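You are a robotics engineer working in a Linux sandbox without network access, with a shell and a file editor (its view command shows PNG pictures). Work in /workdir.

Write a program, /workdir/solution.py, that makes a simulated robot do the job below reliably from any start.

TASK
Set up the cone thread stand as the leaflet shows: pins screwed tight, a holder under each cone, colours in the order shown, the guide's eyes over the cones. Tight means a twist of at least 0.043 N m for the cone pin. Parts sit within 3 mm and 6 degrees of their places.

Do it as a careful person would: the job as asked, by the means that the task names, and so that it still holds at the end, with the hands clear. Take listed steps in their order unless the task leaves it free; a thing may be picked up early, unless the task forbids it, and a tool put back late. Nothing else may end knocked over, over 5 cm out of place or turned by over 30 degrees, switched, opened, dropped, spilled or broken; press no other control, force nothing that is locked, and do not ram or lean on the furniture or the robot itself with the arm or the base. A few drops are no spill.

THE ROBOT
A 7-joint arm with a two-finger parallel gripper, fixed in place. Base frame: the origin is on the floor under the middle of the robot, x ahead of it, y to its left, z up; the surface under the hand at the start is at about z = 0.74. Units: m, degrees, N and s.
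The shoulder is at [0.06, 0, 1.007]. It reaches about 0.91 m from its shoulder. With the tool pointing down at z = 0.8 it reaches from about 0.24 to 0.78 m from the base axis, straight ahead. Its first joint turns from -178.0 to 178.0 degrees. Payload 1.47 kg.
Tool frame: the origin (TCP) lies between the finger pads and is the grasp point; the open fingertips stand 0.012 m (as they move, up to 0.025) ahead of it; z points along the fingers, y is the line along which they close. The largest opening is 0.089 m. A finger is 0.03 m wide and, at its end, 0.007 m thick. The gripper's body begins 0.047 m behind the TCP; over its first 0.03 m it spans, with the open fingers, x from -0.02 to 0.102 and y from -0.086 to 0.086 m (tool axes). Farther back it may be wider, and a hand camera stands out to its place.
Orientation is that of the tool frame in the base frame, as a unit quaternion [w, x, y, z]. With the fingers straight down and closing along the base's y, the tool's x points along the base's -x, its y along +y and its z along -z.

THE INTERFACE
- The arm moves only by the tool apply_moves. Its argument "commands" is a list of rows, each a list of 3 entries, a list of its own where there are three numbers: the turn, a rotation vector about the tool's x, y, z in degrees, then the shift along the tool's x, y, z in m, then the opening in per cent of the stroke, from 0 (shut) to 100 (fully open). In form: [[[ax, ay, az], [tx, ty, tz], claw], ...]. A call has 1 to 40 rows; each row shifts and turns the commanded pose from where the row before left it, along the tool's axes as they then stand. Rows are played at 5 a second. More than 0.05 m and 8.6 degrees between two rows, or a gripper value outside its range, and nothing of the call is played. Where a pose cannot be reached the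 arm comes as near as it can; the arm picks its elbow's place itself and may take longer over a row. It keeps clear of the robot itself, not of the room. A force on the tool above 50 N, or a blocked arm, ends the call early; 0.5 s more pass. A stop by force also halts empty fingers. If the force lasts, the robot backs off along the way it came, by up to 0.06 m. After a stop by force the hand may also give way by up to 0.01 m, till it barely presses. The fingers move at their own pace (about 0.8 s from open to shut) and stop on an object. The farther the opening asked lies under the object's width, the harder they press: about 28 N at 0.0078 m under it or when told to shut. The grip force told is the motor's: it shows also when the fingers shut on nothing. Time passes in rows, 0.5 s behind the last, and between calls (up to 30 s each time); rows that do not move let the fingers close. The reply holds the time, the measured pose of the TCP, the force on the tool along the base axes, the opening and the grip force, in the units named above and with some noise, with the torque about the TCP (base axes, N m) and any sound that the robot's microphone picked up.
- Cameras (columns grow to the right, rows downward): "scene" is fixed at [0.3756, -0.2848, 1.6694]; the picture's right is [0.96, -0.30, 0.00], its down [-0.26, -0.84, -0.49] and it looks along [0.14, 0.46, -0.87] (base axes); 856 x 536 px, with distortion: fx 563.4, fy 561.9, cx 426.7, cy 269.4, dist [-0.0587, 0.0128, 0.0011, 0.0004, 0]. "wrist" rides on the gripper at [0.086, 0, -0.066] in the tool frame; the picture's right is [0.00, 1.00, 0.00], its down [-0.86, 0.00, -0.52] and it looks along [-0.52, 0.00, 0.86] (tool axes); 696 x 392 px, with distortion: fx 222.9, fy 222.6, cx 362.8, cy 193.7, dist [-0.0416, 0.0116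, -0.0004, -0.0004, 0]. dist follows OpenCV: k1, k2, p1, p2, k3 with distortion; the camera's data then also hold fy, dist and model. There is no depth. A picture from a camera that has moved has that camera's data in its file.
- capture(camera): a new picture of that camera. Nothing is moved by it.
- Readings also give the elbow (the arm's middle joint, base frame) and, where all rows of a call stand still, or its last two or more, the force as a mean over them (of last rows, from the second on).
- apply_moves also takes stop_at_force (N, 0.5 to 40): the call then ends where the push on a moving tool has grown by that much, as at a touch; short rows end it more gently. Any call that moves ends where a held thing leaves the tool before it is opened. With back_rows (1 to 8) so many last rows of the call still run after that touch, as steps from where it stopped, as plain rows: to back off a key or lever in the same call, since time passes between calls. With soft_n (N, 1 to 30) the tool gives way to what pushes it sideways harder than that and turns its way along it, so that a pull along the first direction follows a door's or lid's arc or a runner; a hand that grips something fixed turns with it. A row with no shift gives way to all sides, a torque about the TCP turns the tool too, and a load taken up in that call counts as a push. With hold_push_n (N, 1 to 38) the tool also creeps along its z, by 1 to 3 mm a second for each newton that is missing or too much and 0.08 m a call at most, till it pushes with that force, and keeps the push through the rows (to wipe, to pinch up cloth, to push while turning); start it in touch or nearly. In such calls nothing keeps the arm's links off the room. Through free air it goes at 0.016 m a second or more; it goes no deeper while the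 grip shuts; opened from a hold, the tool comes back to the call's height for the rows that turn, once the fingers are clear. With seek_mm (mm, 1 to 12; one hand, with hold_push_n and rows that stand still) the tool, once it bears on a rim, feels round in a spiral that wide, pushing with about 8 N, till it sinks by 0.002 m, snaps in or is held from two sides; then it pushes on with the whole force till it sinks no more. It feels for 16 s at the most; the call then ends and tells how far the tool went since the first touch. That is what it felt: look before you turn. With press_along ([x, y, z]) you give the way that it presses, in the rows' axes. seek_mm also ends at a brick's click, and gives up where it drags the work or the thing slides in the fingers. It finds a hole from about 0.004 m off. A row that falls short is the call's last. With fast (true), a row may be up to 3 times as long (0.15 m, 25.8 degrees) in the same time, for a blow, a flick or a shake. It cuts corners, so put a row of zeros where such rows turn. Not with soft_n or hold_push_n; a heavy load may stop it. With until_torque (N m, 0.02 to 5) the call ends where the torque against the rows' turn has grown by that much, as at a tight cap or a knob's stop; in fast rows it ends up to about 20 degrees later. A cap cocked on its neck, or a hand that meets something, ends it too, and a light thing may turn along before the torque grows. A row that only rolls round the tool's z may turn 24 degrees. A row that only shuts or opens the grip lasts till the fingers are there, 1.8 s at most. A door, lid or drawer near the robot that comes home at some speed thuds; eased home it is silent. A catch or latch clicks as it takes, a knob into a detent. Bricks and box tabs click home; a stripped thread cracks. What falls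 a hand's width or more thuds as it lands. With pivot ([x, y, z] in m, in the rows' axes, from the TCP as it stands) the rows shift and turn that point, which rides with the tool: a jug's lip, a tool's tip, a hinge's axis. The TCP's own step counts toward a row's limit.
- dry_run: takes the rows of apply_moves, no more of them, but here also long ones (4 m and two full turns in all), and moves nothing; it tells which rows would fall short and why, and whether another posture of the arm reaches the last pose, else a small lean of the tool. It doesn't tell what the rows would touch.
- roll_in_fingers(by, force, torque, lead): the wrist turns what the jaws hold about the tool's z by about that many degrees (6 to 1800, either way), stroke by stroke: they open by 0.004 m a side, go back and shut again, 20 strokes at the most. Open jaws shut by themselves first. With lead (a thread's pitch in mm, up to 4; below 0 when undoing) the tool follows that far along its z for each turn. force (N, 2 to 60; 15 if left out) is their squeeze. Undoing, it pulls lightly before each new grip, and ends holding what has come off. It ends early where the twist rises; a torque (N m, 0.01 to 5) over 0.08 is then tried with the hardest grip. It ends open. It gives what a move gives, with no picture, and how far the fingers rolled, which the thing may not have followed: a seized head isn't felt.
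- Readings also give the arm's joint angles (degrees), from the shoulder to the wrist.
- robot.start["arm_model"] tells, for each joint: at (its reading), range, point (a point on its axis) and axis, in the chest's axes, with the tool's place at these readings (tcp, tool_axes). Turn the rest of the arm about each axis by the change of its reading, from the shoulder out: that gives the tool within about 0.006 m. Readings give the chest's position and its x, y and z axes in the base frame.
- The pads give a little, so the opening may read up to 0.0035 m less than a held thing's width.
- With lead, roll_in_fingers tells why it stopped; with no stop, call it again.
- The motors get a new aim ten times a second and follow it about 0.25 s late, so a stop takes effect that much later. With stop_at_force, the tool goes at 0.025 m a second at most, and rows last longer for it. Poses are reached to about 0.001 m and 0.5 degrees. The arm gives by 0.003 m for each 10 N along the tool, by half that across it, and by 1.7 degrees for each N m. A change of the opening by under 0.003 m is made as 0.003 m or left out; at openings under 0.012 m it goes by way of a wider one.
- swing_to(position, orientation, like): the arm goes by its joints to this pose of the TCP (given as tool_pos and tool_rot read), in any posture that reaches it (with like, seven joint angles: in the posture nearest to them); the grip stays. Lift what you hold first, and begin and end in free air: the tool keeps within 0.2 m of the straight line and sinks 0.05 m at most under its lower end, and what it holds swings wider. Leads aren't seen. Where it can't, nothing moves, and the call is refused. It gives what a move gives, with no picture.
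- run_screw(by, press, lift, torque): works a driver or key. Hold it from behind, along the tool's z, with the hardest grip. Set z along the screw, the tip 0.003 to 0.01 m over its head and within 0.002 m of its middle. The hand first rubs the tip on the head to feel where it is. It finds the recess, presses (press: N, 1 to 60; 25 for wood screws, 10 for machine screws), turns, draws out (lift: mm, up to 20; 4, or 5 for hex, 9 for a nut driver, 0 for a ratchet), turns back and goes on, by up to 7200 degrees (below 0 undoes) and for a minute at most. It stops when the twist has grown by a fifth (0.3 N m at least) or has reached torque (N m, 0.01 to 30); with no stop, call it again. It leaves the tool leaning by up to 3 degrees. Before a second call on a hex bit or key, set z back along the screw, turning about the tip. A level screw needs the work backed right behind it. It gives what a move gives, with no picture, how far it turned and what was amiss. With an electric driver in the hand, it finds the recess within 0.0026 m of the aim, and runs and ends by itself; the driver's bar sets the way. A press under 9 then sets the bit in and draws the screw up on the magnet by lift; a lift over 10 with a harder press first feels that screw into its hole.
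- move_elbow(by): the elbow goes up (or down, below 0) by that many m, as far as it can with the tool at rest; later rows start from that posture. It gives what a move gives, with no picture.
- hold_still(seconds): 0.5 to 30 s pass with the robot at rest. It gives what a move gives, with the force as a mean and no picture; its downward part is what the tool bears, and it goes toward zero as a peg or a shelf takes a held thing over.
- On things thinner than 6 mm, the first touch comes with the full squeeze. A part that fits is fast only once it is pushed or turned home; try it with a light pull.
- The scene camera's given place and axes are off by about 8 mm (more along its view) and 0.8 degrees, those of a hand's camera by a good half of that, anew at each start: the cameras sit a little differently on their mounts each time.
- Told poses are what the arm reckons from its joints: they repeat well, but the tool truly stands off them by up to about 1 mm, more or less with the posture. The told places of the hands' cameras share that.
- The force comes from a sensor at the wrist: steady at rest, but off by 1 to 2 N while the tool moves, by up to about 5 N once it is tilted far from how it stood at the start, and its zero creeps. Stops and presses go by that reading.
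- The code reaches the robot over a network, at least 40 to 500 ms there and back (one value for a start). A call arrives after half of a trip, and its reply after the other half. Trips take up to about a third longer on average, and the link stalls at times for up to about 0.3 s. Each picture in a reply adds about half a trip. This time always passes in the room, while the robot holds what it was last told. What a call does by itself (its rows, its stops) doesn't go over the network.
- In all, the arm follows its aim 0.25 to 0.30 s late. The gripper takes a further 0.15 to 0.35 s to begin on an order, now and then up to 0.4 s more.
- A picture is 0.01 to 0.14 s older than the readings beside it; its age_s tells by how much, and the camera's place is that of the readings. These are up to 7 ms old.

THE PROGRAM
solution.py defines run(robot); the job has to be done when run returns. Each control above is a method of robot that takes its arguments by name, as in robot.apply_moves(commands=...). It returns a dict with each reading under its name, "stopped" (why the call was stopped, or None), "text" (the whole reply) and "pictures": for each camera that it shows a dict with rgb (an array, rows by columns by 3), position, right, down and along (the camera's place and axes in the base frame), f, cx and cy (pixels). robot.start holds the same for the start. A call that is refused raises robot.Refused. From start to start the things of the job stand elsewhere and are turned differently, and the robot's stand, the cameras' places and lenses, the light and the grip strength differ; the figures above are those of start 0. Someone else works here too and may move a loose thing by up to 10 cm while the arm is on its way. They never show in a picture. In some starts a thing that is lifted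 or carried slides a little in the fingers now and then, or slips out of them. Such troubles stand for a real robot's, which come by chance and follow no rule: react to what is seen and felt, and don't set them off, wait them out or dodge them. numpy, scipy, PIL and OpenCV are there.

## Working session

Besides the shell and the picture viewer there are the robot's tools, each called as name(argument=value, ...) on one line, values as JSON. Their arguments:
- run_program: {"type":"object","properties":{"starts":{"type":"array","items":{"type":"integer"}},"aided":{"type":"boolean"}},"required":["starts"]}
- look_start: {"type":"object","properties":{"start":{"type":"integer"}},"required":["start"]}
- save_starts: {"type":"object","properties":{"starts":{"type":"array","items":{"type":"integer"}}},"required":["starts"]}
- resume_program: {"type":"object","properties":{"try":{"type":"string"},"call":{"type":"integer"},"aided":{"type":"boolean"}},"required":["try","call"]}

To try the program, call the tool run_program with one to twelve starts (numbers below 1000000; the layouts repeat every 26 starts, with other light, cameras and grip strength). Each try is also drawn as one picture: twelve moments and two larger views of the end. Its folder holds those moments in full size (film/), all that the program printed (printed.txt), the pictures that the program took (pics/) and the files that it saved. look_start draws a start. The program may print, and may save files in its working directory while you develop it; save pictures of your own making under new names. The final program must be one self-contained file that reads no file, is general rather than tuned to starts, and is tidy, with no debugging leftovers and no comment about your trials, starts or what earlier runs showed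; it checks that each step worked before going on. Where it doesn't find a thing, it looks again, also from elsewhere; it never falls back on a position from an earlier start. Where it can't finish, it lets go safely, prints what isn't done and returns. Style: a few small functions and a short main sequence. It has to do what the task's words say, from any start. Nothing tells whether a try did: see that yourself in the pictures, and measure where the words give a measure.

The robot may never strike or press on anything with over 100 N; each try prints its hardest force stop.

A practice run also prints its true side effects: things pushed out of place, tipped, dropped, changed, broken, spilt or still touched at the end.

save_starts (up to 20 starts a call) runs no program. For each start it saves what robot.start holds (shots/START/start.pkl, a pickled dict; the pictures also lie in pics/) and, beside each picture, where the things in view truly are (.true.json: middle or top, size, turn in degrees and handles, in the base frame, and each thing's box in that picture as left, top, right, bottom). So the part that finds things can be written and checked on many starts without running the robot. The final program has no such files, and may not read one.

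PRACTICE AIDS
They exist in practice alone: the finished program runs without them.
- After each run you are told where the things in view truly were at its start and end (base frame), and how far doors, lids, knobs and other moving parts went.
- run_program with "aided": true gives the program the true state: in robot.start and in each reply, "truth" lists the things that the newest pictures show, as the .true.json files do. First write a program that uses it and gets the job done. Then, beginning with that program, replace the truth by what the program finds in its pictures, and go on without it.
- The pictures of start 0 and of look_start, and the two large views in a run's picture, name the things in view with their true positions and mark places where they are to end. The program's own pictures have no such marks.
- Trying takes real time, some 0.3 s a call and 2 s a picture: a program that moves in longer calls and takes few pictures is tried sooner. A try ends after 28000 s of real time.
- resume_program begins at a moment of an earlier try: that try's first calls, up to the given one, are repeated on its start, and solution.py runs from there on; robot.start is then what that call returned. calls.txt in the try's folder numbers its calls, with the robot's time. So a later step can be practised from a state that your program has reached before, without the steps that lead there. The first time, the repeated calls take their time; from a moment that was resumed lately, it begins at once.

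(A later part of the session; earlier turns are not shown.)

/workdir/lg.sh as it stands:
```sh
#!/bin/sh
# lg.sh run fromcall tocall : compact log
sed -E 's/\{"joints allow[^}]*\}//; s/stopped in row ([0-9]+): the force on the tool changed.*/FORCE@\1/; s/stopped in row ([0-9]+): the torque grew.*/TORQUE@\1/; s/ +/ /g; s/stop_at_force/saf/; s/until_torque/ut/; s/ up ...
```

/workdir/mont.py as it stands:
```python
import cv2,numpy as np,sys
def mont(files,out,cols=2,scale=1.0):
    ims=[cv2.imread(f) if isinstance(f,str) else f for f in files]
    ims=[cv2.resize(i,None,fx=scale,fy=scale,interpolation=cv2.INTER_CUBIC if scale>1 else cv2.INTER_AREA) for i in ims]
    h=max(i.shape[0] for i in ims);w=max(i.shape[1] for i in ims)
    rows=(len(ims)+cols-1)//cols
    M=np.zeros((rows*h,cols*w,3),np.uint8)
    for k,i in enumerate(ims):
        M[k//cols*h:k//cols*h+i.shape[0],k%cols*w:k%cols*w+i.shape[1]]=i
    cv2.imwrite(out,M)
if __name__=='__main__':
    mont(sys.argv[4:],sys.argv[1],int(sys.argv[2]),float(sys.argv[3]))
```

View /workdir/runs/026_start6/film.png

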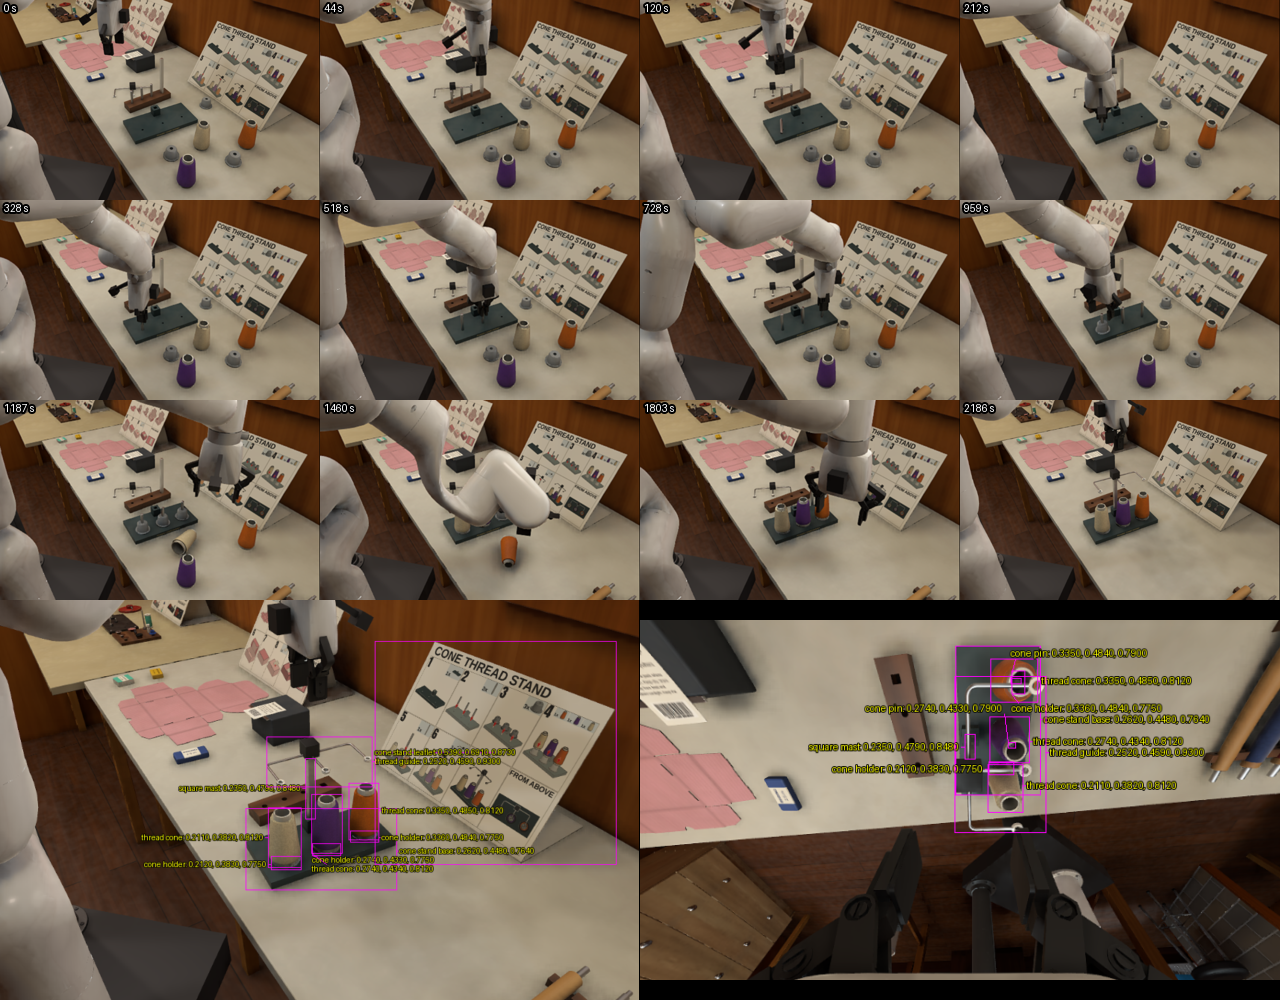

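```bash
cd /workdir && ./lg.sh 026_start6 36 1000 230 | grep -v '^ *[0-9.]* #[0-9]* \. ' | grep -v 'stroke\|review$\|review \.\|-> \[\] cpu\|-> \[[-0-9. ]*\]$' | cut -c1-210 | head -150
```

```text
 87.2 #36 set_down place[212. 382.8 755. ]
 87.2 #36 aim place[212. 382.8 755. ]
 89.9 #37 DROP at 4 of 9 height 60
 95.9 #41 let_go
 99.3 #43 !! TROUBLE the pin slipped out 0.97
 99.3 #43 search pin[184.4 442.7 814.2] y65.1 LOST
 99.3 #43 scan pin[184.4 442.7 814.2] y65.1 LOST [184.4 442.9 854.9]
 120.1 #55 -> pin[192.5 434.7 765.1] y-71.6 up90 LOST score 0.62 mid [203.9 395.6 765.1] [([0.203, 0.397, 0.763], 90)] cpu11.4
 120.1 #55 -> pin[192.5 434.7 765.1] y-71.6 up90 None
 120.1 #55 next_leg pin[192.5 434.7 765.1] y-71.6 up90 place[212. 382.9 755. ]
 120.1 #55 -> ['grip(turn0 t-30 L46 o38 s0 c9.3)', 'place[212. 382.9 755. ]'] cpu4.6
 120.1 #55 take pin[192.5 434.7 765.1] y-71.6 up90 grip(turn0 t-30 L46 o38 s0 c9.3)
 120.1 #55 reach_round pin[192.5 434.7 765.1] y-71.6 up90 grip(turn0 t-30 L46 o38 s0 c9.3)
 157.8 #63 set_down place[212. 382.9 755. ]
 157.8 #63 aim place[212. 382.9 755. ]
 168.4 #66 check_load
 168.4 #66 -> load moved [0. 0. 0.] lean 0.3 y0.0 [0.23, 0.39, 0.56, 0.36, 0.53, 0.52, 0.31, 0.42, 0.56, 0.35] [([0.21, 0.384, 0.815], [0.775, 0.856], 0)] est mid [212. 382.9 817.5]
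 168.4 #66 confirm base[262.3 448. 740. ] y39.0
 168.4 #66 -> base[264.7 447. 740. ] y39.0 0.92
 168.4 #66 -> [214.5 381.8 755. ] h-36.0 t180.0 cpu1.6
 168.4 #66 seat [235.4 366.7 826.3] h144.0 t60.1 place[214.5 381.8 755. ]
 168.4 #66 lower [232.8 361.3 826.3] h144.0 t60.1 0.021
 174.7 #69 -> 5.2
 174.7 #69 lower [235.4 366.7 828.5] h144.0 t60.1 0.010
 179.8 #72 -> 0.1
 179.8 #72 let_go
 182.9 #74 screw pin[214.5 381.8 755. ] y144.0
 182.9 #74 -> ['grip(turn64 t0 L46 o38 s0.0 cinf)', '280.000'] cpu0.3
 182.9 #74 reach_round pin[214.5 381.8 755. ] y144.0 grip(turn64 t0 L46 o38 s0.0 cinf)
 188.2 #77 -> ['guide[ 87.3 665.9 740. ] y18.2 by 3'] cpu1.1
 188.2 #77 confirm base[264.7 447. 740. ] y39.0
 188.2 #77 -> base[262.9 448.5 740. ] y39.2 0.86
 347.0 #151 let_go
 350.2 #153 fit pin (0, -19)
 350.2 #153 next_leg pin[163.9 551.6 744. ] y44.6 place[274.9 433.8 755. ]
 350.2 #153 -> ['grip(turn30 t0 L46 o38 s0 c1.7)', 'place[274.9 433.8 755. ]'] cpu1.1
 350.2 #153 take pin[163.9 551.6 744. ] y44.6 grip(turn30 t0 L46 o38 s0 c1.7)
 350.2 #153 reach_round pin[163.9 551.6 744. ] y44.6 grip(turn30 t0 L46 o38 s0 c1.7)
 360.4 #157 confirm rack[181.7 569.2 740. ] y44.6
 360.4 #157 -> rack[182.1 568.8 740. ] y44.8 0.99
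 370.8 #161 set_down place[274.9 433.8 755. ]
 370.8 #161 aim place[274.9 433.8 755. ]
 374.3 #162 DROP at 7 of 9 height 75
 380.3 #166 let_go
 383.7 #168 !! TROUBLE the pin slipped out 0.99
 383.7 #168 search pin[274.4 433.5 814.5] y69.1 LOST
 383.7 #168 scan pin[274.4 433.5 814.5] y69.1 LOST [274.4 433.5 855.3]
 404.8 #180 -> pin[274.8 433. 755.4] y38.5 LOST score 0.69 mid [274.8 433. 796.2] [([0.211, 0.383, 0.79], 0), ([0.273, 0.433, 0.796], 0)] cpu11.2
 404.8 #180 -> pin[274.8 433.1 755. ] y39.2 base
 404.8 #180 screw pin[274.8 433.1 755. ] y39.2
 404.8 #180 -> ['grip(turn164 t0 L46 o38 s0.0 cinf)', '280.000'] cpu0.3
 404.8 #180 reach_round pin[274.8 433.1 755. ] y39.2 grip(turn164 t0 L46 o38 s0.0 cinf)
 427.8 #184 -> ['creamcone[424.8 362.4 740. ] y0.0 by 5'] cpu1.2
 427.8 #184 confirm base[262.8 447.8 740. ] y39.2
 427.8 #184 -> base[262.8 448.4 740. ] y39.2 0.76
 585.1 #258 let_go
 588.3 #260 fit pin (80, -19)
 588.3 #260 next_leg pin[195.2 583.9 744. ] y44.8 place[336.8 484.2 755. ]
 588.3 #260 -> ['grip(turn45 t15 L46 o38 s0 c3.2)', 'place[336.8 484.2 755. ]'] cpu0.7
 588.3 #260 take pin[195.2 583.9 744. ] y44.8 grip(turn45 t15 L46 o38 s0 c3.2)
 588.3 #260 reach_round pin[195.2 583.9 744. ] y44.8 grip(turn45 t15 L46 o38 s0 c3.2)
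 595.8 #263 confirm rack[181.1 569.8 740. ] y44.8
 595.8 #263 -> rack[182.2 568.4 740. ] y44.9 0.97
 605.3 #267 set_down place[336.8 484.2 755. ]
 605.3 #267 aim place[336.8 484.2 755. ]
 608.1 #268 DROP at 2 of 9 height 150
 614.1 #272 let_go
 617.5 #274 !! TROUBLE the pin slipped out 0.97
 617.5 #274 search pin[228.7 541.2 844.2] y83.6 LOST
 617.5 #274 scan pin[228.7 541.2 844.2] y83.6 LOST [228.7 541.3 884.9]
 639.1 #286 -> ['creamcone[420.2 361.3 740. ] y0.0 by 5'] cpu9.4
 639.1 #286 -> pin[238.7 548.9 764.9] y-45.0 up90 LOST score 0.66 mid [273. 527. 764.9] [([0.273, 0.433, 0.79], 0), ([0.271, 0.528, 0.763], 90)] cpu11.1
 639.1 #286 -> pin[238.7 548.9 764.9] y-45.0 up90 None
 639.1 #286 next_leg pin[238.7 548.9 764.9] y-45.0 up90 place[336.7 483.4 755. ]
 639.1 #286 -> ['grip(turn0 t-30 L46 o38 s0 c9.0)', 'place[336.7 483.4 755. ]'] cpu3.0
 639.1 #286 take pin[238.7 548.9 764.9] y-45.0 up90 grip(turn0 t-30 L46 o38 s0 c9.0)
 639.1 #286 reach_round pin[238.7 548.9 764.9] y-45.0 up90 grip(turn0 t-30 L46 o38 s0 c9.0)
 667.8 #293 set_down place[336.7 483.4 755. ]
 667.8 #293 aim place[336.7 483.4 755. ]
 674.3 #297 check_load
 674.3 #297 -> load moved [-0.7 -0.8 -0. ] lean 0.4 y1.0 [0.57, 0.3, 0.64, 0.36, 0.49, 0.4, 0.51, 0.32, 0.27, 0.31] [([0.338, 0.483, 0.814], [0.774, 0.855], 0)] est mid [336.4 483.2 816.9]
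 674.3 #297 confirm base[262.6 447.7 740. ] y39.1
 674.3 #297 -> base[260.8 448.1 740. ] y39.3 0.97
 674.3 #297 -> [334.8 484. 755. ] h159.3 t180.0 cpu0.9
 674.3 #297 seat [310.8 494.2 826.8] h-20.7 t60.1 place[334.8 484. 755. ]
 674.3 #297 lower [308.1 488.8 826.8] h-20.7 t60.1 0.021
 680.7 #300 -> 4.9
 680.7 #300 lower [310.8 494.2 828.7] h-20.7 t60.1 0.010
 685.6 #303 -> 0.1
 685.6 #303 let_go
 689.0 #305 screw pin[334.8 484. 755. ] y-20.7
 689.0 #305 -> ['grip(turn221 t0 L46 o38 s0.0 cinf)', '280.000'] cpu0.3
 689.0 #305 reach_round pin[334.8 484. 755. ] y-20.7 grip(turn221 t0 L46 o38 s0.0 cinf)
 698.5 #308 confirm base[260.8 448.1 740. ] y39.3
 698.5 #308 -> base[262.9 448.2 740. ] y39.2 0.71
 856.2 #382 let_go
 859.4 #384 fit holder (-80, -19)
 859.4 #384 next_leg holder[329.9 298.7 740. ] y0.0 place[212.9 382.9 758. ]
 859.4 #384 -> ['grip(turn75 t0 L11 o67 s0 c2.7)', 'place[212.9 382.9 758. ]'] cpu1.2
 859.4 #384 take holder[329.9 298.7 740. ] y0.0 grip(turn75 t0 L11 o67 s0 c2.7)
 859.4 #384 reach_round holder[329.9 298.7 740. ] y0.0 grip(turn75 t0 L11 o67 s0 c2.7)
 869.6 #387 confirm holder[330.1 298.4 740. ] y0.0
 869.6 #387 -> holder[330.1 298.4 740. ] y0.0 0.77
 875.9 #390 confirm holder[330.1 298.4 740. ] y0.0 2
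 875.9 #390 -> holder[330.2 297.7 740. ] y0.0 0.84
 880.6 #392 set_down place[212.9 382.9 758. ]
 880.6 #392 aim place[212.9 382.9 758. ]
 885.3 #395 check_load
 885.3 #395 -> load moved [ 1.6 -0.8 0. ] lean 0.3 y1.7 [0.8, 0.84, 0.84, 0.84, 0.0, 0.0, 0.2, 0.23, 0.23, 0.2] [([0.213, 0.385, 0.865], [0.848, 0.882], 0)] est mid [214.4 383.3 865. ]
 885.3 #395 confirm base[262.9 448.2 740. ] y39.2
 885.3 #395 -> base[263.2 447.5 740. ] y39.0 0.79
 885.3 #395 -> [213. 382.4 758. ] h-111.0 t180.0 cpu1.7
 885.3 #395 seat [211.5 383.3 793.5] h69.0 t0.1 place[213. 382.4 758. ]
 885.3 #395 lower [211.5 383.3 793.5] h69.0 t0.1 0.090
 892.1 #398 -> 69.3
 909.6 #399 lower [213.5 383.3 793.5] h69.0 t0.1 0.071
 914.5 #402 -> 64.3
 932.0 #403 lower [212.5 385. 793.5] h69.0 t0.1 0.066
 936.6 #406 -> 60.3
 942.5 #407 lower [210.5 385. 793.5] h69.0 t0.1 0.061
 945.5 #409 -> 61.1
 955.4 #410 let_go
 958.6 #412 sits holder[213. 382.4 758. ] y69.0 LOST
 958.6 #413 -> True 0.73 holder[213.3 381.8 759.7] y69.0 LOST
 958.6 #413 fit holder (0, -19)
 958.6 #413 next_leg holder[524.5 315. 740. ] y0.0 place[275.2 432.8 758. ]
 958.6 #413 -> ['grip(turn15 t0 L11 o67 s0 c3.0)', 'place[275.2 432.8 758. ]'] cpu0.9
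 958.6 #413 take holder[524.5 315. 740. ] y0.0 grip(turn15 t0 L11 o67 s0 c3.0)
 958.6 #413 reach_round holder[524.5 315. 740. ] y0.0 grip(turn15 t0 L11 o67 s0 c3.0)
 966.4 #416 confirm holder[524.1 314.9 740. ] y0.0
 966.4 #416 -> holder[524.1 314.9 740. ] y0.0 0.81
 972.7 #419 confirm holder[524.1 314.9 740. ] y0.0 2
 972.7 #419 -> holder[522.8 314.4 740. ] y0.0 0.75
 977.4 #421 set_down place[275.2 432.8 758. ]
 977.4 #421 aim place[275.2 432.8 758. ]
 984.8 #424 check_load
 984.8 #424 -> load moved [ 1.8 -1.2 0. ] lean 0.2 y1.6 [0.8, 0.83, 0.83, 0.83, 0.3, 0.14, 0.27, 0.27, 0.26, 0.0] [([0.274, 0.433, 0.864], [0.847, 0.881], 0)] est mid [276. 430.7 864.1]
 984.8 #424 confirm base[263.2 447.5 740. ] y39.0
 984.8 #424 -> base[263.4 447.5 740. ] y39.1 0.74
 984.8 #424 -> [275.3 432.7 758. ] h-80.9 t180.0 cpu3.0
 984.8 #424 seat [273.4 434.8 793.4] h99.1 t-0.0 place[275.3 432.7 758. ]
 984.8 #424 lower [273.4 434.8 793.4] h99.1 t-0.0 0.090
 991.6 #427 -> 70.1
1001.2 #428 let_go
1004.6 #430 sits holder[275.3 432.7 758. ] y99.1 LOST
1004.6 #431 -> True 0.69 holder[275.6 432.8 759.9] y99.1 up1 LOST
1004.6 #431 fit holder (80, -19)
1004.6 #431 next_leg holder[420.7 596.5 740. ] y0.0 place[337.4 483.1 758. ]
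1004.6 #431 -> ['grip(turn60 t15 L11 o67 s0 c2.4)', 'place[337.4 483.1 758. ]'] cpu1.1
1004.6 #431 take holder[420.7 596.5 740. ] y0.0 grip(turn60 t15 L11 o67 s0 c2.4)
```

```bash
cd /workdir && ./lg.sh 026_start6 385 412 200
```

```text
 859.4 #386 . 22 [330.5 298.8 829.8] h75.5 t0.1 F [ 0.2 0.1 -0.4] M0.010 w66.7 g0 J37,1,11,142,-0,38,-28 e1 
 869.6 #387 review .
 869.6 #387 -> [] cpu0.8
 869.6 #387 confirm holder[330.1 298.4 740. ] y0.0
 869.6 #387 -> holder[330.1 298.4 740. ] y0.0 0.77
 869.6 #388 . 3 [330.1 298.5 825.2] h75.0 t0.2 F [ 0.4 0.4 -0.1] M0.000 w66.7 g0 J37,1,11,142,-0,37,-27 e1 
 872.5 #389 . 4 {'saf': 8} [329.4 298. 775.3] h75.0 t0.2 F [-0.2 0.7 0. ] M0.000 w66.7 g0 J37,9,10,143,-3,28,-25 e8 
 875.9 #390 confirm holder[330.1 298.4 740. ] y0.0 2
 875.9 #390 -> holder[330.2 297.7 740. ] y0.0 0.84
 875.9 #391 . 1 [329.3 298.1 775.5] h75.0 t0.1 F [0.2 0.3 0. ] M0.000 w38.9 g24 J37,9,10,143,-3,28,-25 e8 
 878.7 #392 . 5 [329.9 298.3 805.1] h75.0 t0.1 F [ 0.3 0.3 -0.6] M0.000 w38.9 g24 J37,4,11,143,-1,33,-26 e4 
 880.6 #392 set_down place[212.9 382.9 758. ]
 880.6 #392 aim place[212.9 382.9 758. ]
 880.6 #394 . 12 [212.9 384.3 883.4] h69.3 t-0.2 F [ 0.7 -0.2 -0.5] M-0.010 w38.9 g24 J46,-4,22,136,2,48,-2 e7 
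 885.3 #395 check_load
 885.3 #395 -> load moved [ 1.6 -0.8 0. ] lean 0.3 y1.7 [0.8, 0.84, 0.84, 0.84, 0.0, 0.0, 0.2, 0.23, 0.23, 0.2] [([0.213, 0.385, 0.865], [0.848, 0.882], 0)] est mid [214.4 383.3 865. ]
 885.3 #395 confirm base[262.9 448.2 740. ] y39.2
 885.3 #395 -> base[263.2 447.5 740. ] y39.0 0.79
 885.3 #395 -> [213. 382.4 758. ] h-111.0 t180.0 cpu1.7
 885.3 #395 seat [211.5 383.3 793.5] h69.0 t0.1 place[213. 382.4 758. ]
 885.3 #395 lower [211.5 383.3 793.5] h69.0 t0.1 0.090
 885.3 #396 . 4 [212.2 383.1 883.6] h68.5 t0.1 F [ 0. 0.1 -0.6] M0.000 w38.9 g24 J46,-5,22,137,3,48,-2 e9 
 888.2 #397 . 3 {'saf': 4} [211.2 382.8 880.3] h69.0 t0.2 F [-0.3 0.1 -0.6] M0.000 w38.9 g24 J47,-4,22,137,2,47,-3 e8 
 889.7 #398 . 34 {'saf': 4} [212. 383. 862.8] h69.0 t0.1 F [ 0. 0.3 -0.5] M0.000 w38.3 g23 J46,-2,22,138,2,44,-2 e4 FORCE@8
 892.1 #398 -> 69.3
 892.1 #399 . 5 {'seek_mm': 2} [212.2 383.7 857.9] h70.0 t0.2 F [ 1.8 -1.6 9.1] M0.010 w38.1 g22 J46,-2,23,138,-0,43,-1 e3 {'the tool went since the first touch': [-0.0006, -0.0004, -0.0037]}
 909.6 #399 lower [213.5 383.3 793.5] h69.0 t0.1 0.071
 909.6 #400 . 4 [212.4 383.6 859.8] h68.5 t-0.1 F [ 1.1 3.5 -1.5] M0.010 w38.1 g23 J46,-2,23,138,1,44,-1 e3 
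 911.4 #401 . 3 {'saf': 4} [212.9 383.4 861.1] h68.7 t-0.2 F [-0.4 4. -2. ] M0.000 w38.1 g22 J45,-2,23,138,2,44,-2 e4 
 912.9 #402 . 28 {'saf': 4} [212.7 383.2 857.8] h68.7 t0.1 F [-0.1 2.7 -0.5] M0.000 w38.1 g22 J45,-2,23,138,2,43,-2 e3 FORCE@4
 914.5 #402 -> 64.3
 914.5 #403 . 5 {'seek_mm': 2} [212. 382.6 852.8] h69.0 t0.4 F [-1.3 5.3 3.6] M0.000 w37.5 g22 J45,-1,23,139,1,42,-2 e3 {'the tool went since the first touch': [-0.0006, -0.0009, -0.0047]}
 932.0 #403 lower [212.5 385. 793.5] h69.0 t0.1 0.066
 932.0 #404 . 4 [212.3 382.7 856.3] h69.8 t-0.1 F [-0.8 5.9 -1.6] M0.000 w37.5 g22 J45,-1,24,138,1,43,-2 e2 
 933.7 #405 . 3 {'saf': 4} [212.6 383.1 856.2] h68.9 t-0.7 F [-2.6 0.7 0.6] M-0.010 w37.5 g22 J45,-1,24,138,0,44,-1 e2 
 935.2 #406 . 26 {'saf': 4} [212.1 383.1 853.8] h68.9 t-0.6 F [-0.5 0.4 -1.1] M0.000 w37.5 g22 J45,-1,24,138,0,43,-1 e1 FORCE@3
 936.6 #406 -> 60.3
 936.6 #407 . 5 {'seek_mm': 2} [211.7 382.5 847.8] h69.1 t0.6 F [-0.6 0.2 -1. ] M0.000 w37.5 g22 J45,-1,24,140,0,40,-1 e2 stopped in row 5: it sank and bears again, or is held from two sides; the comm
 942.5 #407 lower [210.5 385. 793.5] h69.0 t0.1 0.061
 942.5 #408 . 4 [211.5 383.4 855. ] h68.9 t-0.1 F [ 2. -2.7 -0.9] M0.000 w37.5 g22 J45,-1,24,138,0,43,-1 e3 
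 944.2 #409 . 3 {'saf': 4} [211.5 383.4 854.6] h68.9 t-0.4 F [ 0.4 -0.2 -0.5] M0.000 w37.5 g22 J45,-1,24,138,0,43,-0 e2 FORCE@2
 945.5 #409 -> 61.1
 945.5 #410 . 5 {'seek_mm': 2} [212. 382.4 792.2] h68.9 t1.0 F [0.3 0. 0.2] M0.010 w37.5 g22 J45,8,23,142,-7,30,5 e17 stopped in row 5: it sank and bears again, or is held from two sides; the commande
 955.4 #410 let_go
 955.4 #411 . 1 [211.9 382.4 792.2] h68.9 t1.0 F [ 0. 0.1 -0.1] M0.000 w66.7 g0 J45,8,23,142,-7,30,5 e17 
 956.9 #412 . 4 [211.5 382.3 846.9] h68.9 t1.0 F [ 0.2 0.2 -0.7] M0.000 w66.7 g0 J44,-1,25,140,0,40,-0 e2 
 958.6 #412 sits holder[213. 382.4 758. ] y69.0 LOST
```

```bash
cd /workdir && ./lg.sh 026_start6 432 1000 230 | grep -v '^ *[0-9.]* #[0-9]* \. ' | grep -v 'stroke\|review$\|review \.\|-> \[\] cpu\|-> \[[-0-9. ]*\]$\|next_leg\|reach_round\|set_down\|confirm\|let_go\|check_load\| lower \| scan \| aim \| sits \|t180\|t-180' | sed -E 's/\[(0\.[0-9]+, ){9}0\.[0-9]+\]//' | cut -c1-200 | head -170
```

```text
1011.0 #434 -> holder[420. 595.9 740. ] y0.0 0.78
1017.3 #437 -> holder[419.8 595.6 740. ] y0.0 0.78
1024.0 #440 DROP at 3 of 9 height 45
1033.9 #446 !! TROUBLE the holder slipped out 0.78
1033.9 #446 search holder[416.5 524.1 814.7] y44.2 LOST
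1056.8 #460 -> ['purplecone[387.6 208.2 740. ] y0.0 by 3'] cpu8.4
1056.8 #460 -> holder[399.9 561.3 763.8] y9.6 up104 LOST score 0.57 mid [383.6 558.5 759.6] [([0.383, 0.558, 0.76], 106)] cpu11.8
1056.8 #460 -> holder[399.9 561.3 763.8] y9.6 up104 None
1056.8 #460 -> ['grip(turn15 t-15 L11 o67 s0 c11.9)', 'place[439.5 559.7 740. ] table y0'] cpu0.6
1056.8 #460 take holder[399.9 561.3 763.8] y9.6 up104 grip(turn15 t-15 L11 o67 s0 c11.9)
1091.4 #471 -> load moved [ 2.4 -1.9 0. ] lean 34.8 y1.1  [([0.439, 0.562, 0.797], [0.765, 0.829], 37)] est mid [442.2 560.7 796.8]
1091.4 #471 -> [444. 553.7 753.4] h-60.0 t-145.0 cpu0.9
1098.8 #474 -> 0.5
1102.2 #476 search holder[444. 553.7 753.4] y120.0 up35 LOST
1102.2 #477 -> ['holder[441.5 546.1 740. ] y0.0 by 16'] cpu0.2
1102.2 #477 -> holder[441.5 546.1 740. ] y0.0 None
1102.2 #477 -> ['grip(turn45 t15 L11 o67 s0 c2.4)', 'place[336. 483.4 758. ]'] cpu1.1
1102.2 #477 take holder[441.5 546.1 740. ] y0.0 grip(turn45 t15 L11 o67 s0 c2.4)
1111.0 #481 -> holder[439.6 546.1 740. ] y0.0 0.77
1117.2 #484 -> holder[439.3 545.9 740. ] y0.0 0.66
1127.2 #490 -> load moved [ 1.4 -1.2 -0. ] lean 0.1 y1.6  [([0.337, 0.483, 0.866], [0.849, 0.883], 0)] est mid [337.5 482.2 866. ]
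1127.2 #490 -> base[262.6 447.4 740. ] y39.1 0.57
1127.2 #490 seat [332.4 483. 795.8] h24.1 t15.3 place[336.7 483.1 758. ]
1134.0 #493 -> 69.1
1144.8 #497 -> True 0.73 holder[336.6 483.4 760.2] y24.1 up1 LOST
1144.8 #497 fit cone (-80, -19) cream
1144.8 #497 -> ['grip(turn45 t0 L58 o74 s0 c1.2)', 'place[212.6 382.1 762. ]'] cpu1.0
1144.8 #497 take creamcone[420. 362.3 740. ] y0.0 grip(turn45 t0 L58 o74 s0 c1.2)
1150.5 #500 -> creamcone[418.5 362.1 740. ] y0.0 0.86
1157.1 #503 -> creamcone[417.7 360.4 740. ] y0.0 0.61
1169.0 #506 DROP tilted
1179.6 #512 !! TROUBLE the cream cone slipped out 0.61
1179.6 #512 search creamcone[439.7 279.5 819.3] y-89.9 up49 LOST
1201.0 #526 -> creamcone[348.8 309.6 769.7] y-113.2 up95 LOST score 0.60 mid [368.3 355.1 765.3] [([0.366, 0.355, 0.764], 95)] cpu9.0
1201.0 #526 -> creamcone[348.8 309.6 769.7] y-113.2 up95 None
1201.0 #526 -> ['grip(turn0 t-30 L58 o74 s0 c7.4)', 'place[439.8 339.9 740. ] table y0'] cpu4.1
1201.0 #526 take creamcone[348.8 309.6 769.7] y-113.2 up95 grip(turn0 t-30 L58 o74 s0 c7.4)
1239.7 #537 -> load moved [-0.8 -1. 0. ] lean 8.0 y1.3  [([0.44, 0.339, 0.821], [0.766, 0.876], 8)] est mid [438.8 338.5 822.4]
1239.7 #537 -> [434.6 342.9 743.2] h150.0 t-172.0 cpu0.9
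1246.9 #540 -> 1.6
1250.3 #542 search creamcone[434.6 342.9 743.2] y-30.0 up8 LOST
1250.3 #543 -> ['creamcone[434.7 343.1 740. ] y0.0 by 3'] cpu0.3
1250.3 #543 -> creamcone[434.7 343.1 740. ] y0.0 None
1250.3 #543 -> ['grip(turn60 t0 L58 o74 s0 c1.3)', 'place[213.2 382.8 762. ]'] cpu1.1
1250.3 #543 take creamcone[434.7 343.1 740. ] y0.0 grip(turn60 t0 L58 o74 s0 c1.3)
1257.7 #546 -> creamcone[435.8 341.1 740. ] y0.0 0.86
1264.2 #549 -> creamcone[436.4 341.8 740. ] y0.0 0.5
1274.3 #554 -> load moved [1.7 0.1 1.8] lean 0.6 y1.5  [([0.213, 0.384, 0.897], [0.847, 0.948], 0)] est mid [214.4 382.9 898.9]
1274.3 #554 -> base[262.7 447.7 740. ] y39.0 0.74
1274.3 #554 seat [210.8 382.6 842.1] h69.0 t-0.3 place[212.5 382.6 762. ]
1285.5 #557 -> 1.8
1289.2 #560 -> True 0.9 creamcone[212.3 382.4 763.9] y69.0 up1 LOST
1289.2 #560 fit cone (0, -19) purple
1289.2 #560 -> ['grip(turn30 t0 L58 o74 s0 c1.3)', 'place[274.6 432.9 762. ]'] cpu0.9
1289.2 #560 take purplecone[387.7 207.6 740. ] y0.0 grip(turn30 t0 L58 o74 s0 c1.3)
1295.3 #563 -> purplecone[387.8 209.7 740. ] y0.0 0.94
1301.7 #566 -> purplecone[388.5 209.6 740. ] y0.0 0.48
1310.7 #569 DROP tilted
1321.3 #575 !! TROUBLE the purple cone slipped out 0.48
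1321.3 #575 search purplecone[482.4 299.8 822.3] y-0.6 up50 LOST
1343.4 #588 -> purplecone[496.5 305.2 768. ] y1.9 up94 LOST score 0.64 mid [446.9 303.6 764.7] [([0.446, 0.304, 0.764], 95)] cpu8.9
1343.4 #588 -> purplecone[496.5 305.2 768. ] y1.9 up94 None
1343.4 #588 -> ['grip(turn0 t-30 L58 o74 s0 c8.5)', 'place[499.8 299.9 740. ] table y0'] cpu2.7
1343.4 #588 take purplecone[496.5 305.2 768. ] y1.9 up94 grip(turn0 t-30 L58 o74 s0 c8.5)
1378.7 #598 -> load moved [-1.7 0. 0.2] lean 8.8 y0.8  [([0.5, 0.299, 0.823], [0.768, 0.879], 9)] est mid [499.7 298.6 823.3]
1378.7 #598 -> [494.6 302.9 743.2] h150.0 t-172.0 cpu1.1
1386.3 #601 -> 0.6
1389.7 #603 search purplecone[494.6 302.9 743.2] y-30.0 up8 LOST
1389.7 #604 -> ['purplecone[495.9 304.9 740. ] y0.0 by 4'] cpu0.3
1389.7 #604 -> purplecone[495.9 304.9 740. ] y0.0 None
1389.7 #604 -> ['grip(turn15 t0 L58 o74 s0 c1.3)', 'place[275.7 432.9 762. ]'] cpu1.0
1389.7 #604 take purplecone[495.9 304.9 740. ] y0.0 grip(turn15 t0 L58 o74 s0 c1.3)
1396.2 #607 -> purplecone[495.7 303.8 740. ] y0.0 0.92
1402.6 #610 -> purplecone[494.4 303.3 740. ] y0.0 0.66
1412.6 #615 -> load moved [2.4 0.5 1.7] lean 0.1 y1.7  [([0.277, 0.434, 0.899], [0.849, 0.949], 0)] est mid [278. 432.7 900.8]
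1412.6 #615 -> base[263. 447.6 740. ] y39.0 0.83
1412.6 #615 seat [273.6 433.7 841.9] h54.0 t0.2 place[275. 432.8 762. ]
1423.8 #618 -> 1.8
1427.2 #621 -> True 0.93 purplecone[275.4 432.8 763.2] y54.0 LOST
1427.2 #621 fit cone (80, -19) orange
1427.2 #621 -> ['grip(turn45 t0 L58 o74 s0 c1.4)', 'place[337.1 483.2 762. ]'] cpu1.0
1427.2 #621 take orangecone[566.8 399.6 740. ] y0.0 grip(turn45 t0 L58 o74 s0 c1.4)
1433.6 #624 -> orangecone[566.1 397.1 740. ] y0.0 0.91
1439.9 #627 -> orangecone[564.3 395.8 740. ] y0.0 0.62
1449.3 #630 DROP tilted
1459.7 #636 !! TROUBLE the orange cone slipped out 0.62
1459.7 #636 search orangecone[419.8 361.4 820.1] y89.7 up50 LOST
1481.6 #649 -> orangecone[378.9 355.4 768.5] y96.2 up94 LOST score 0.64 mid [384.3 306.1 764.8] [([0.383, 0.307, 0.764], 95)] cpu8.7
1481.6 #649 -> orangecone[378.9 355.4 768.5] y96.2 up94 None
1481.6 #649 -> ['grip(turn0 t-30 L58 o74 s0 c6.8)', 'place[459.8 359.9 740. ] table y0'] cpu5.7
1481.6 #649 take orangecone[378.9 355.4 768.5] y96.2 up94 grip(turn0 t-30 L58 o74 s0 c6.8)
1521.5 #660 -> load moved [ 2.2 -0.8 0. ] lean 8.1 y1.4  [([0.46, 0.361, 0.821], [0.766, 0.876], 9)] est mid [462.5 360. 822.3]
1521.5 #660 -> [463.2 354.8 743.2] h-60.0 t-172.0 cpu1.2
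1528.8 #663 -> 1.5
1532.0 #665 search orangecone[463.2 354.8 743.2] y120.0 up8 LOST
1532.0 #666 -> ['orangecone[466.1 354.2 740. ] y0.0 by 4'] cpu0.2
1532.0 #666 -> orangecone[466.1 354.2 740. ] y0.0 None
1532.0 #666 -> ['grip(turn45 t0 L58 o74 s0 c1.3)', 'place[337.1 483.2 762. ]'] cpu1.0
1532.0 #666 take orangecone[466.1 354.2 740. ] y0.0 grip(turn45 t0 L58 o74 s0 c1.3)
1539.0 #669 -> orangecone[463.6 354.1 740. ] y0.0 0.93
1545.3 #672 -> orangecone[462.4 352.6 740. ] y0.0 0.68
1555.0 #677 -> load moved [2.7 1.3 1.9] lean 0.2 y1.4  [([0.338, 0.485, 0.898], [0.848, 0.948], 0)] est mid [339.5 484. 899.2]
1555.0 #677 -> base[262.7 447.5 740. ] y39.1 0.82
1555.0 #677 seat [335.5 484. 842. ] h54.1 t-0.1 place[336.8 483.3 762. ]
1566.0 #680 -> 1.7
1569.4 #683 -> True 0.93 orangecone[336.4 483.7 763.9] y54.1 LOST
1569.4 #683 fit mast (0, 41)
1569.4 #683 -> ['grip(turn0 t0 L145 o40 s0 c1.4)', 'place[236.8 479.4 758. ]'] cpu0.1
1569.4 #683 take mast[231. 619.2 744. ] y44.9 grip(turn0 t0 L145 o40 s0 c1.4)
1573.5 #686 -> rack[182.7 570.1 740. ] y44.9 0.71
1585.5 #691 DROP at 2 of 8 height 59
1594.9 #697 !! TROUBLE the mast slipped out 0.71
1594.9 #697 search mast[273.8 573.6 830.1] y43.2 LOST
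1617.5 #710 -> mast[280.3 576. 741.3] y30.8 LOST score 0.34 mid [280.3 576. 831.3] [([0.282, 0.563, 0.83], 0)] cpu6.8
1642.4 #722 -> mast[273.2 571.5 737.1] y46.1 LOST score 0.39 mid [273.2 571.5 827.1] [([0.282, 0.563, 0.83], 0)] cpu6.6
1670.0 #735 -> mast[273.4 570.6 742.1] y55.7 LOST score 0.51 mid [273.4 570.6 832.1] [([0.282, 0.563, 0.83], 0)] cpu6.0
1694.8 #747 -> mast[280.9 575.9 740.9] y29.0 LOST score 0.37 mid [280.9 575.9 830.9] [([0.282, 0.563, 0.83], 0)] cpu8.0
1727.1 #763 -> mast[276.3 585.7 734.2] y28.8 LOST score 0.23 mid [276.3 585.7 824.2] [([0.282, 0.563, 0.83], 0)] cpu8.4
1755.5 #776 -> mast[273.6 570.8 742.4] y54.3 LOST score 0.34 mid [273.6 570.8 832.4] [([0.282, 0.563, 0.83], 0)] cpu9.2
1785.4 #789 -> mast[280.3 575.7 740.7] y30.1 LOST score 0.33 mid [280.3 575.7 830.7] [([0.282, 0.563, 0.83], 0)] cpu7.7
1813.1 #801 -> mast[273.8 583.9 737.1] y-60.5 up6 LOST score 0.18 mid [278.7 575.1 826.5] [([0.282, 0.563, 0.83], 0)] cpu6.9
1843.2 #816 -> ['guide[ 91.7 660.7 740. ] y18.4 by 4'] cpu3.9
1843.2 #816 -> mast[282.1 565.4 740.7] y42.3 LOST score 0.49 mid [282.1 565.4 830.7] [([0.282, 0.563, 0.83], 0)] cpu5.9
1870.1 #829 -> ['guide[ 88.6 663.8 740. ] y18.6 by 4'] cpu5.9
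1870.1 #829 -> mast[280.2 576. 742.1] y24.7 LOST score 0.43 mid [280.2 576. 832.1] [([0.282, 0.563, 0.83], 0)] cpu8.1
1870.1 #829 -> mast[280.2 576. 742.1] y24.7 None
1870.1 #829 -> ['grip(turn0 t0 L145 o40 s0 c1.4)', 'place[237. 479.2 758. ]'] cpu0.2
1870.1 #829 take mast[280.2 576. 742.1] y24.7 grip(turn0 t0 L145 o40 s0 c1.4)
1898.2 #839 -> load moved [ 1.6 -1.7 -0. ] lean 0.1 y2.4  [([0.235, 0.477, 0.894], [0.804, 0.984], 2)] est mid [238.5 477. 895.2]
1898.2 #839 -> base[262.9 447.6 740. ] y39.0 0.73
1898.2 #839 seat [235.4 481.1 927.9] h39.0 t0.1 place[237.1 479.5 758. ]
1906.3 #842 -> 7.8
1927.8 #846 -> True 0.72 mast[237.2 478.5 754.9] y38.6 up1 LOST
1927.8 #846 fit guide (0, 41)
1927.8 #846 -> ['grip(turn0 t0 L7 o54 s0 c2.0)', 'place[237.1 479.5 918. ]'] cpu0.5
1927.8 #846 take guide[ 87.6 663.8 740. ] y18.5 grip(turn0 t0 L7 o54 s0 c2.0)
1934.0 #849 -> guide[ 86.5 663. 740. ] y17.7 0.53
1940.2 #852 -> guide[ 85.1 662.9 740. ] y18.0 0.63
1950.7 #855 DROP at 10 of 15 height 224
1960.2 #861 !! TROUBLE the guide slipped out 0.63
1960.2 #861 search guide[194.8 510.7 994.7] y34.2 LOST
1980.9 #873 -> guide[202.6 481.7 754.7] y37.4 up91 LOST score 0.63 mid [194.7 492. 754.6] [([0.194, 0.492, 0.78], 90)] cpu9.4
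1980.9 #873 -> guide[202.6 481.7 754.7] y37.4 up91 None
1980.9 #873 -> ['grip(turn90 t-30 L7 o38 s10 c22.2)', 'place[393.6 332.7 740. ] table y30'] cpu2.2
1980.9 #873 take guide[202.6 481.7 754.7] y37.4 up91 grip(turn90 t-30 L7 o38 s10 c22.2)
2017.0 #883 -> load moved [ 1.8 -1.1 -0. ] lean 0.2 y1.0  [([0.406, 0.311, 0.785], [0.769, 0.801], 2)] est mid [395.1 332. 783.3]
2024.8 #886 -> -2.5
2028.0 #888 search guide[393.6 332.7 740. ] y30.0 LOST
2048.7 #900 -> ['guide[393. 334.2 740. ] y30.2 by 2'] cpu4.9
2048.7 #900 -> guide[392.9 334.4 739.8] y30.5 score 0.73 mid [392.9 334.4 752.8] [([0.405, 0.312, 0.753], 0)] cpu8.0
2048.7 #900 -> guide[392.9 334.4 739.8] y30.5 None
2048.7 #900 -> ['grip(turn0 t0 L7 o54 s0 c1.6)', 'place[237.1 479.5 918. ]'] cpu0.6
2048.7 #900 take guide[392.9 334.4 739.8] y30.5 grip(turn0 t0 L7 o54 s0 c1.6)
2063.9 #903 -> guide[393.1 333.4 740. ] y30.2 0.58
2070.1 #906 -> guide[392.3 333.1 740. ] y29.8 0.71
2081.5 #911 -> load moved [0. 0. 0.] lean 0.3 y0.0  [([0.255, 0.459, 0.97], [0.956, 0.983], 0)] est mid [237.3 479.8 969.9]
2081.5 #911 -> base[262.7 447.7 740. ] y39.1 0.66
2081.5 #911 seat [237.5 480.1 950.6] h39.1 t0.1 place[236.8 479.5 918. ]
2088.7 #914 -> 20.0
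2111.0 #918 -> 19.9
2133.4 #922 -> 19.6
2155.9 #926 -> 19.7
2179.6 #930 -> -0.3
2183.0 #933 -> True 0.62 guide[236.9 478.6 918.9] y39.0 up1 LOST
2183.0 #933 withdraw
```

```bash
cd /workdir; ls dev runs | head -100; cat t1.sh; cat dev/t1.py dev/lib.py 2>/dev/null | head -80; ./lg.sh 026_start6 0 35 330 | grep mount
```

```text
dev:
a1.py
a2.py
a3.py
c1.py
c2.py
c3.py
c4.py
c5.py
collect.py
e_arm.py
e_drop.py
e_peck.py
e_slip.py
e_stat.py
e_stat2.py
e_tight.py
ed.py
ex1.py
ex2.py
ex3.py
ex4.py
ex_lib.py
geo.py
h1.py
hook.py
k1.py
k2.py
k3.py
k4.py
k5.py
lib.py
m1.py
m2.py
m3.py
m4.py
m5.py
mkstate.py
p1.py
p2.py
p3.py
r1.py
sim.py
sim2.py
sim3.py
t1.py
t2.py
t3.py
t4.py
t5.py
t6.py
t7.py
truth.py
v1.py
v2.py
v3.py
v4.py
v5.py
v6.py
v7.py
v8.py

runs:
002_start1
004_start0
005_start0
006_start0
007_start0
008_start0
009_start0
010_start0
011_start1
011_start14
011_start2
011_start21
011_start3
011_start9
012_start0
012_start6
013_start1
013_start10
013_start2
013_start4
013_start5
013_start6
013_start7
013_start9
014_start7
015_start7
016_start10
017_start21
018_start14
018_start3
019_start3
020_start3
021_start11
021_start12
021_start13
021_start14
021_start3
export OMP_NUM_THREADS=1; (python3 dev/t1.py 013_start1 013_start10 013_start2 013_start4 013_start5 013_start6 013_start7 013_start9 > tmp/o1.txt 2>&1 &  python3 dev/t1.py 018_start14 018_start3 021_start13 022_start11 022_start12 022_start16 022_start17 022_start8 012_start0 > tmp/o2.txt 2>&1; wait); cat tmp/o1.txt tmp/o2.txt
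exec(open('/workdir/dev/lib.py').read())
l=next(iter(runlooks('018_start3').values()));CAM=inv(l['tool'])@View(l['pic'],l['tool'],0,np.eye(4)).told
def run_views(name,n=9):
    d=f'/workdir/runs/{name}';F=sorted((f for f in glob.glob(d+'/pics/*_wrist.png') if not os.path.basename(f).startswith('000')),key=lambda f:int(os.path.basename(f).split('_')[0]))[:n]
    V=[]
    for f in F:
        pic=json.load(open(f[:-3]+'json'));pic['rgb']=cv2.imread(f)[...,::-1].copy()
        v=View(pic,np.eye(4),.0887,np.eye(4));v.tool=v.told@inv(CAM);V.append(v)
    return V
def truth_of(name):
    s=int(name.split('start')[1])%26;T={}
    for f in glob.glob(f'/workdir/shots/{s}/pics/*.true.json'):
        j=json.load(open(f));j=j if isinstance(j,list) else next(v for v in j.values() if isinstance(v,list) and v and isinstance(v[0],dict))
        for t in j:T[t['name'],tuple(t['centre'])]=t
    return true_parts(T.values())
if __name__=='__main__':
  np.set_printoptions(precision=2,suppress=True,linewidth=200)
  for name in sys.argv[1:]:
    V=run_views(name);T=truth_of(name);t=time.time()
    def err(p):
        q=min([q for q in T if q.kind.name==p.kind.name],key=lambda q:norm(q.position-p.position),default=None)
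        if not q:return '?'
        e=norm(q.position-p.position);a=abs(wrap(q.yaw-p.yaw))*p.kind.square
        return ('' if e<.012 and a<8 else f'X{e*1e3:.0f}/{a:.0f}:')+f'{p.score:.2f}'+p.colour[:1]
    b=Fitter(FakeRobot);it=iter(V)
    b.look=lambda:next(it);b.travel=b.lift=b.arm.swing=b.arm.follow=lambda *a,**k:None
    _l=locate;seen={}
    def loc(kind,views,others=()):
        r=_l(kind,views,others);seen[kind.name+str(len(kind.solids))]=r;return r
    globals()['locate']=loc
    try:b.survey()
    except Trouble as e:print(e)
    globals()['locate']=_l
    print(name,' | '.join(k+' '+' '.join(map(err,F)) for k,F in seen.items()),'LOST',[str(p) for p in b.parts if p.lost],'worst',max(min(norm(q.position-p.position) for q in T if q.kind.name==p.kind.name) for p in b.parts if any(q.kind.name==p.kind.name for q in T)).round(4),f'{time.time()-t:.0f}s',flush=True)
import sys,pickle,json,time,os
sys.path.insert(0,'/workdir');sys.path.insert(0,'/workdir/dev')
for _f in ('p1_shapes','p2_vision','p3_arm','p4_task'):
    _p=f'/workdir/src/{_f}.py'
    if os.path.exists(_p): exec(compile(open(_p).read(),_p,'exec'))
from mont import mont
np.set_printoptions(precision=3,suppress=True,linewidth=200)
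KN={'cone stand base':BASE,'cone holder':HOLDER,'thread cone':CONE,'square mast':MAST,'cone pin':PIN,'thread guide':GUIDE}
def tool_of(s):
    p=frame(s['tool_pos']);p[:3,:3]=Rotation.from_quat(np.roll(s['tool_rot'],-1)).as_matrix();return p
def true_parts(T):
    out=[]
    for t in T:
        if t['name'] in KN:
            p=frame([*t['centre'][:2],t['foot_top_z'][0]],t['yaw'])
            if t['name']=='thread guide':p=p@frame([0,.0265,0])
            out.append(Part(KN[t['name']],p))
    m=[p for p in out if p.kind is MAST];pins=[p for p in out if p.kind is PIN]
    if m and pins and m[0].position[2]<.75:
        far=max(pins,key=lambda p:norm(p.position-m[0].position))
        out.append(Part(RACK,frame([*m[0].position[:2],TABLE],bearing(m[0].position-far.position))@frame([-.07,0,0])))
    return out
def dataset(s):
    log,T=pickle.load(open(f'/workdir/runs/011_start{s}/log.pkl','rb'))
    return [(tag,View(p,tool_of(st),st['grip_width'],np.eye(4))) for tag,p,st in log],true_parts(T)
def draw(v,parts,scale=2,hand=False,crop=None,edges=False):
    im=np.ascontiguousarray((np.clip(v.rgb*200,0,255)).astype(np.uint8)[...,::-1]);im=cv2.resize(im,None,fx=scale,fy=scale,interpolation=cv2.INTER_CUBIC)
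    def dot(u,c):
        for x,y in (u+.5)*scale-.5:
            if 0<=x<im.shape[1]-1 and 0<=y<im.shape[0]-1: cv2.circle(im,(int(round(x)),int(round(y))),0 if scale<3 else 1,c,-1)
    for p in parts:
        o=[q for q in parts if q is not p]
        dot(outline(v,p,o)[1],(0,255,0))
        if edges:
            e=match_edges(v,p,o,3);dot(e[1][e[3]>.03],(0,0,255))
    if hand:
        for s in hand_solids(round(v.opening/MM))[:-2]:
            dot(v.project(apply(v.tool,s.outline(apply(inv(v.tool),v.eye),.001)[0])),(255,0,255))
    if crop is not None:
        c,h=crop;c=(v.project(np.array(c))*scale).astype(int);h=int(h*scale)
        im=cv2.copyMakeBorder(im,h,h,h,h,0);c=np.clip(c,0,[im.shape[1]-2*h,im.shape[0]-2*h]);im=im[c[1]:c[1]+2*h,c[0]:c[0]+2*h]
    return im
KINDS={k.name:k for k in (BASE,RACK,PIN,HOLDER,CONE,MAST,GUIDE)}
def loadD():
    out=[]
    for d,P in pickle.load(open('/workdir/tmp/D.pkl','rb')):
 44.4 #28 -> mount [ 5.9 1. -1.6] base[262.3 447.9 740. ] y39.0; rack[181.2 569.5 740. ] y45.0 up0; creamcone[417.3 363.7 740. ] y0.0 up0; purplecone[390.2 208.5 740. ] y0.0 up0; orangecone[568.4 397.4 740. ] y0.0 up0; holder[420.6 597.8 740. ] y0.0 up0; holder[524.2 315.3 740. ] y0.0 up0; holder[329.3 298.9 740. ] y0.0 up0; gui
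```

```bash
cd /workdir && sed -n '/^def loadD/,$p' dev/lib.py; ls runs/026_start6 runs/023_start0; ls runs/026_start6/pics | head -5
```

```text
def loadD():
    out=[]
    for d,P in pickle.load(open('/workdir/tmp/D.pkl','rb')):
        v=View.__new__(View);v.__dict__.update(d);v.tones={t:np.pad(f,1) for t,f in tone_maps(v.rgb).items()}
        out.append((v,[Part(KINDS[k],p) for k,p in P]))
    return out
import glob
def runlooks(name):
    d=f'/workdir/runs/{name}';L=pickle.load(open(d+'/looks.pkl','rb'));F=sorted(f for f in glob.glob(d+'/pics/*_wrist.png') if not os.path.basename(f).startswith('000'))
    F.sort(key=lambda f:int(os.path.basename(f).split('_')[0]))
    out={}
    for l,f in zip(L,F):
        pic=json.load(open(f[:-3]+'json'));pic['rgb']=cv2.imread(f)[...,::-1].copy()
        l['file']=f;l['pic']=pic;out[l['n']]=l
    return out
def view_of(l):
    v=View(l['pic'],l['tool'],l['opening'],l['mount'])
    P=[Part(KINDS[k],p.copy(),c) for k,p,c,f in l['parts']]
    for p,(k,_,_,f) in zip(P,l['parts']):
        if f:p.carrier=next(q for q in P if q.kind.name==('base' if f is True else f))
    return v,P
def mkparts(L):
    P=[Part(KINDS[k],p.copy(),c) for k,p,c,f in L]
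    for p,(k,_,_,f) in zip(P,L):
        if f:p.carrier=next(q for q in P if q.kind.name==f)
    return P
def drops(run='022'):
    out=[]
    for f in sorted(glob.glob(f'/workdir/runs/{run}_start*/keep.pkl')):
        for i,k in enumerate(pickle.load(open(f,'rb'))):
            if k['truth'] and k['truth'][0]['centre'][2]>.7 and norm(np.array(k['truth'][0]['centre'][:2])-k['at'][:2])<.4:
                k['name']=f.split('start')[1].split('/')[0]+f'.{i}';out.append(k)
    return out
def views_of(k): return [View(p,t,o,k['mount']) for p,t,o in k['views']]
Part.yaw=property(lambda s:bearing(s.pose[:3,0]))
class FakeRobot:
    Refused=ValueError
    start={'tool_pos':[.4,.2,1.08],'tool_rot':[0,0,1,0],'grip_width':.0887}

def dropparts(k):
    P=mkparts(k['parts'])
    if k['name'].startswith('11.'):P=[p for p in P if not(p.kind is CONE and norm(p.position[:2]-[.44,.51])<.06)]
    return P
runs/023_start0:
calls.txt
film
film.png
log.txt
looks.pkl
pics
printed.txt
solution.py

runs/026_start6:
calls.txt
film
film.png
log.txt
looks.pkl
pics
printed.txt
solution.py
000_scene.json
000_scene.png
000_wrist.json
000_wrist.png
005_wrist.json
```

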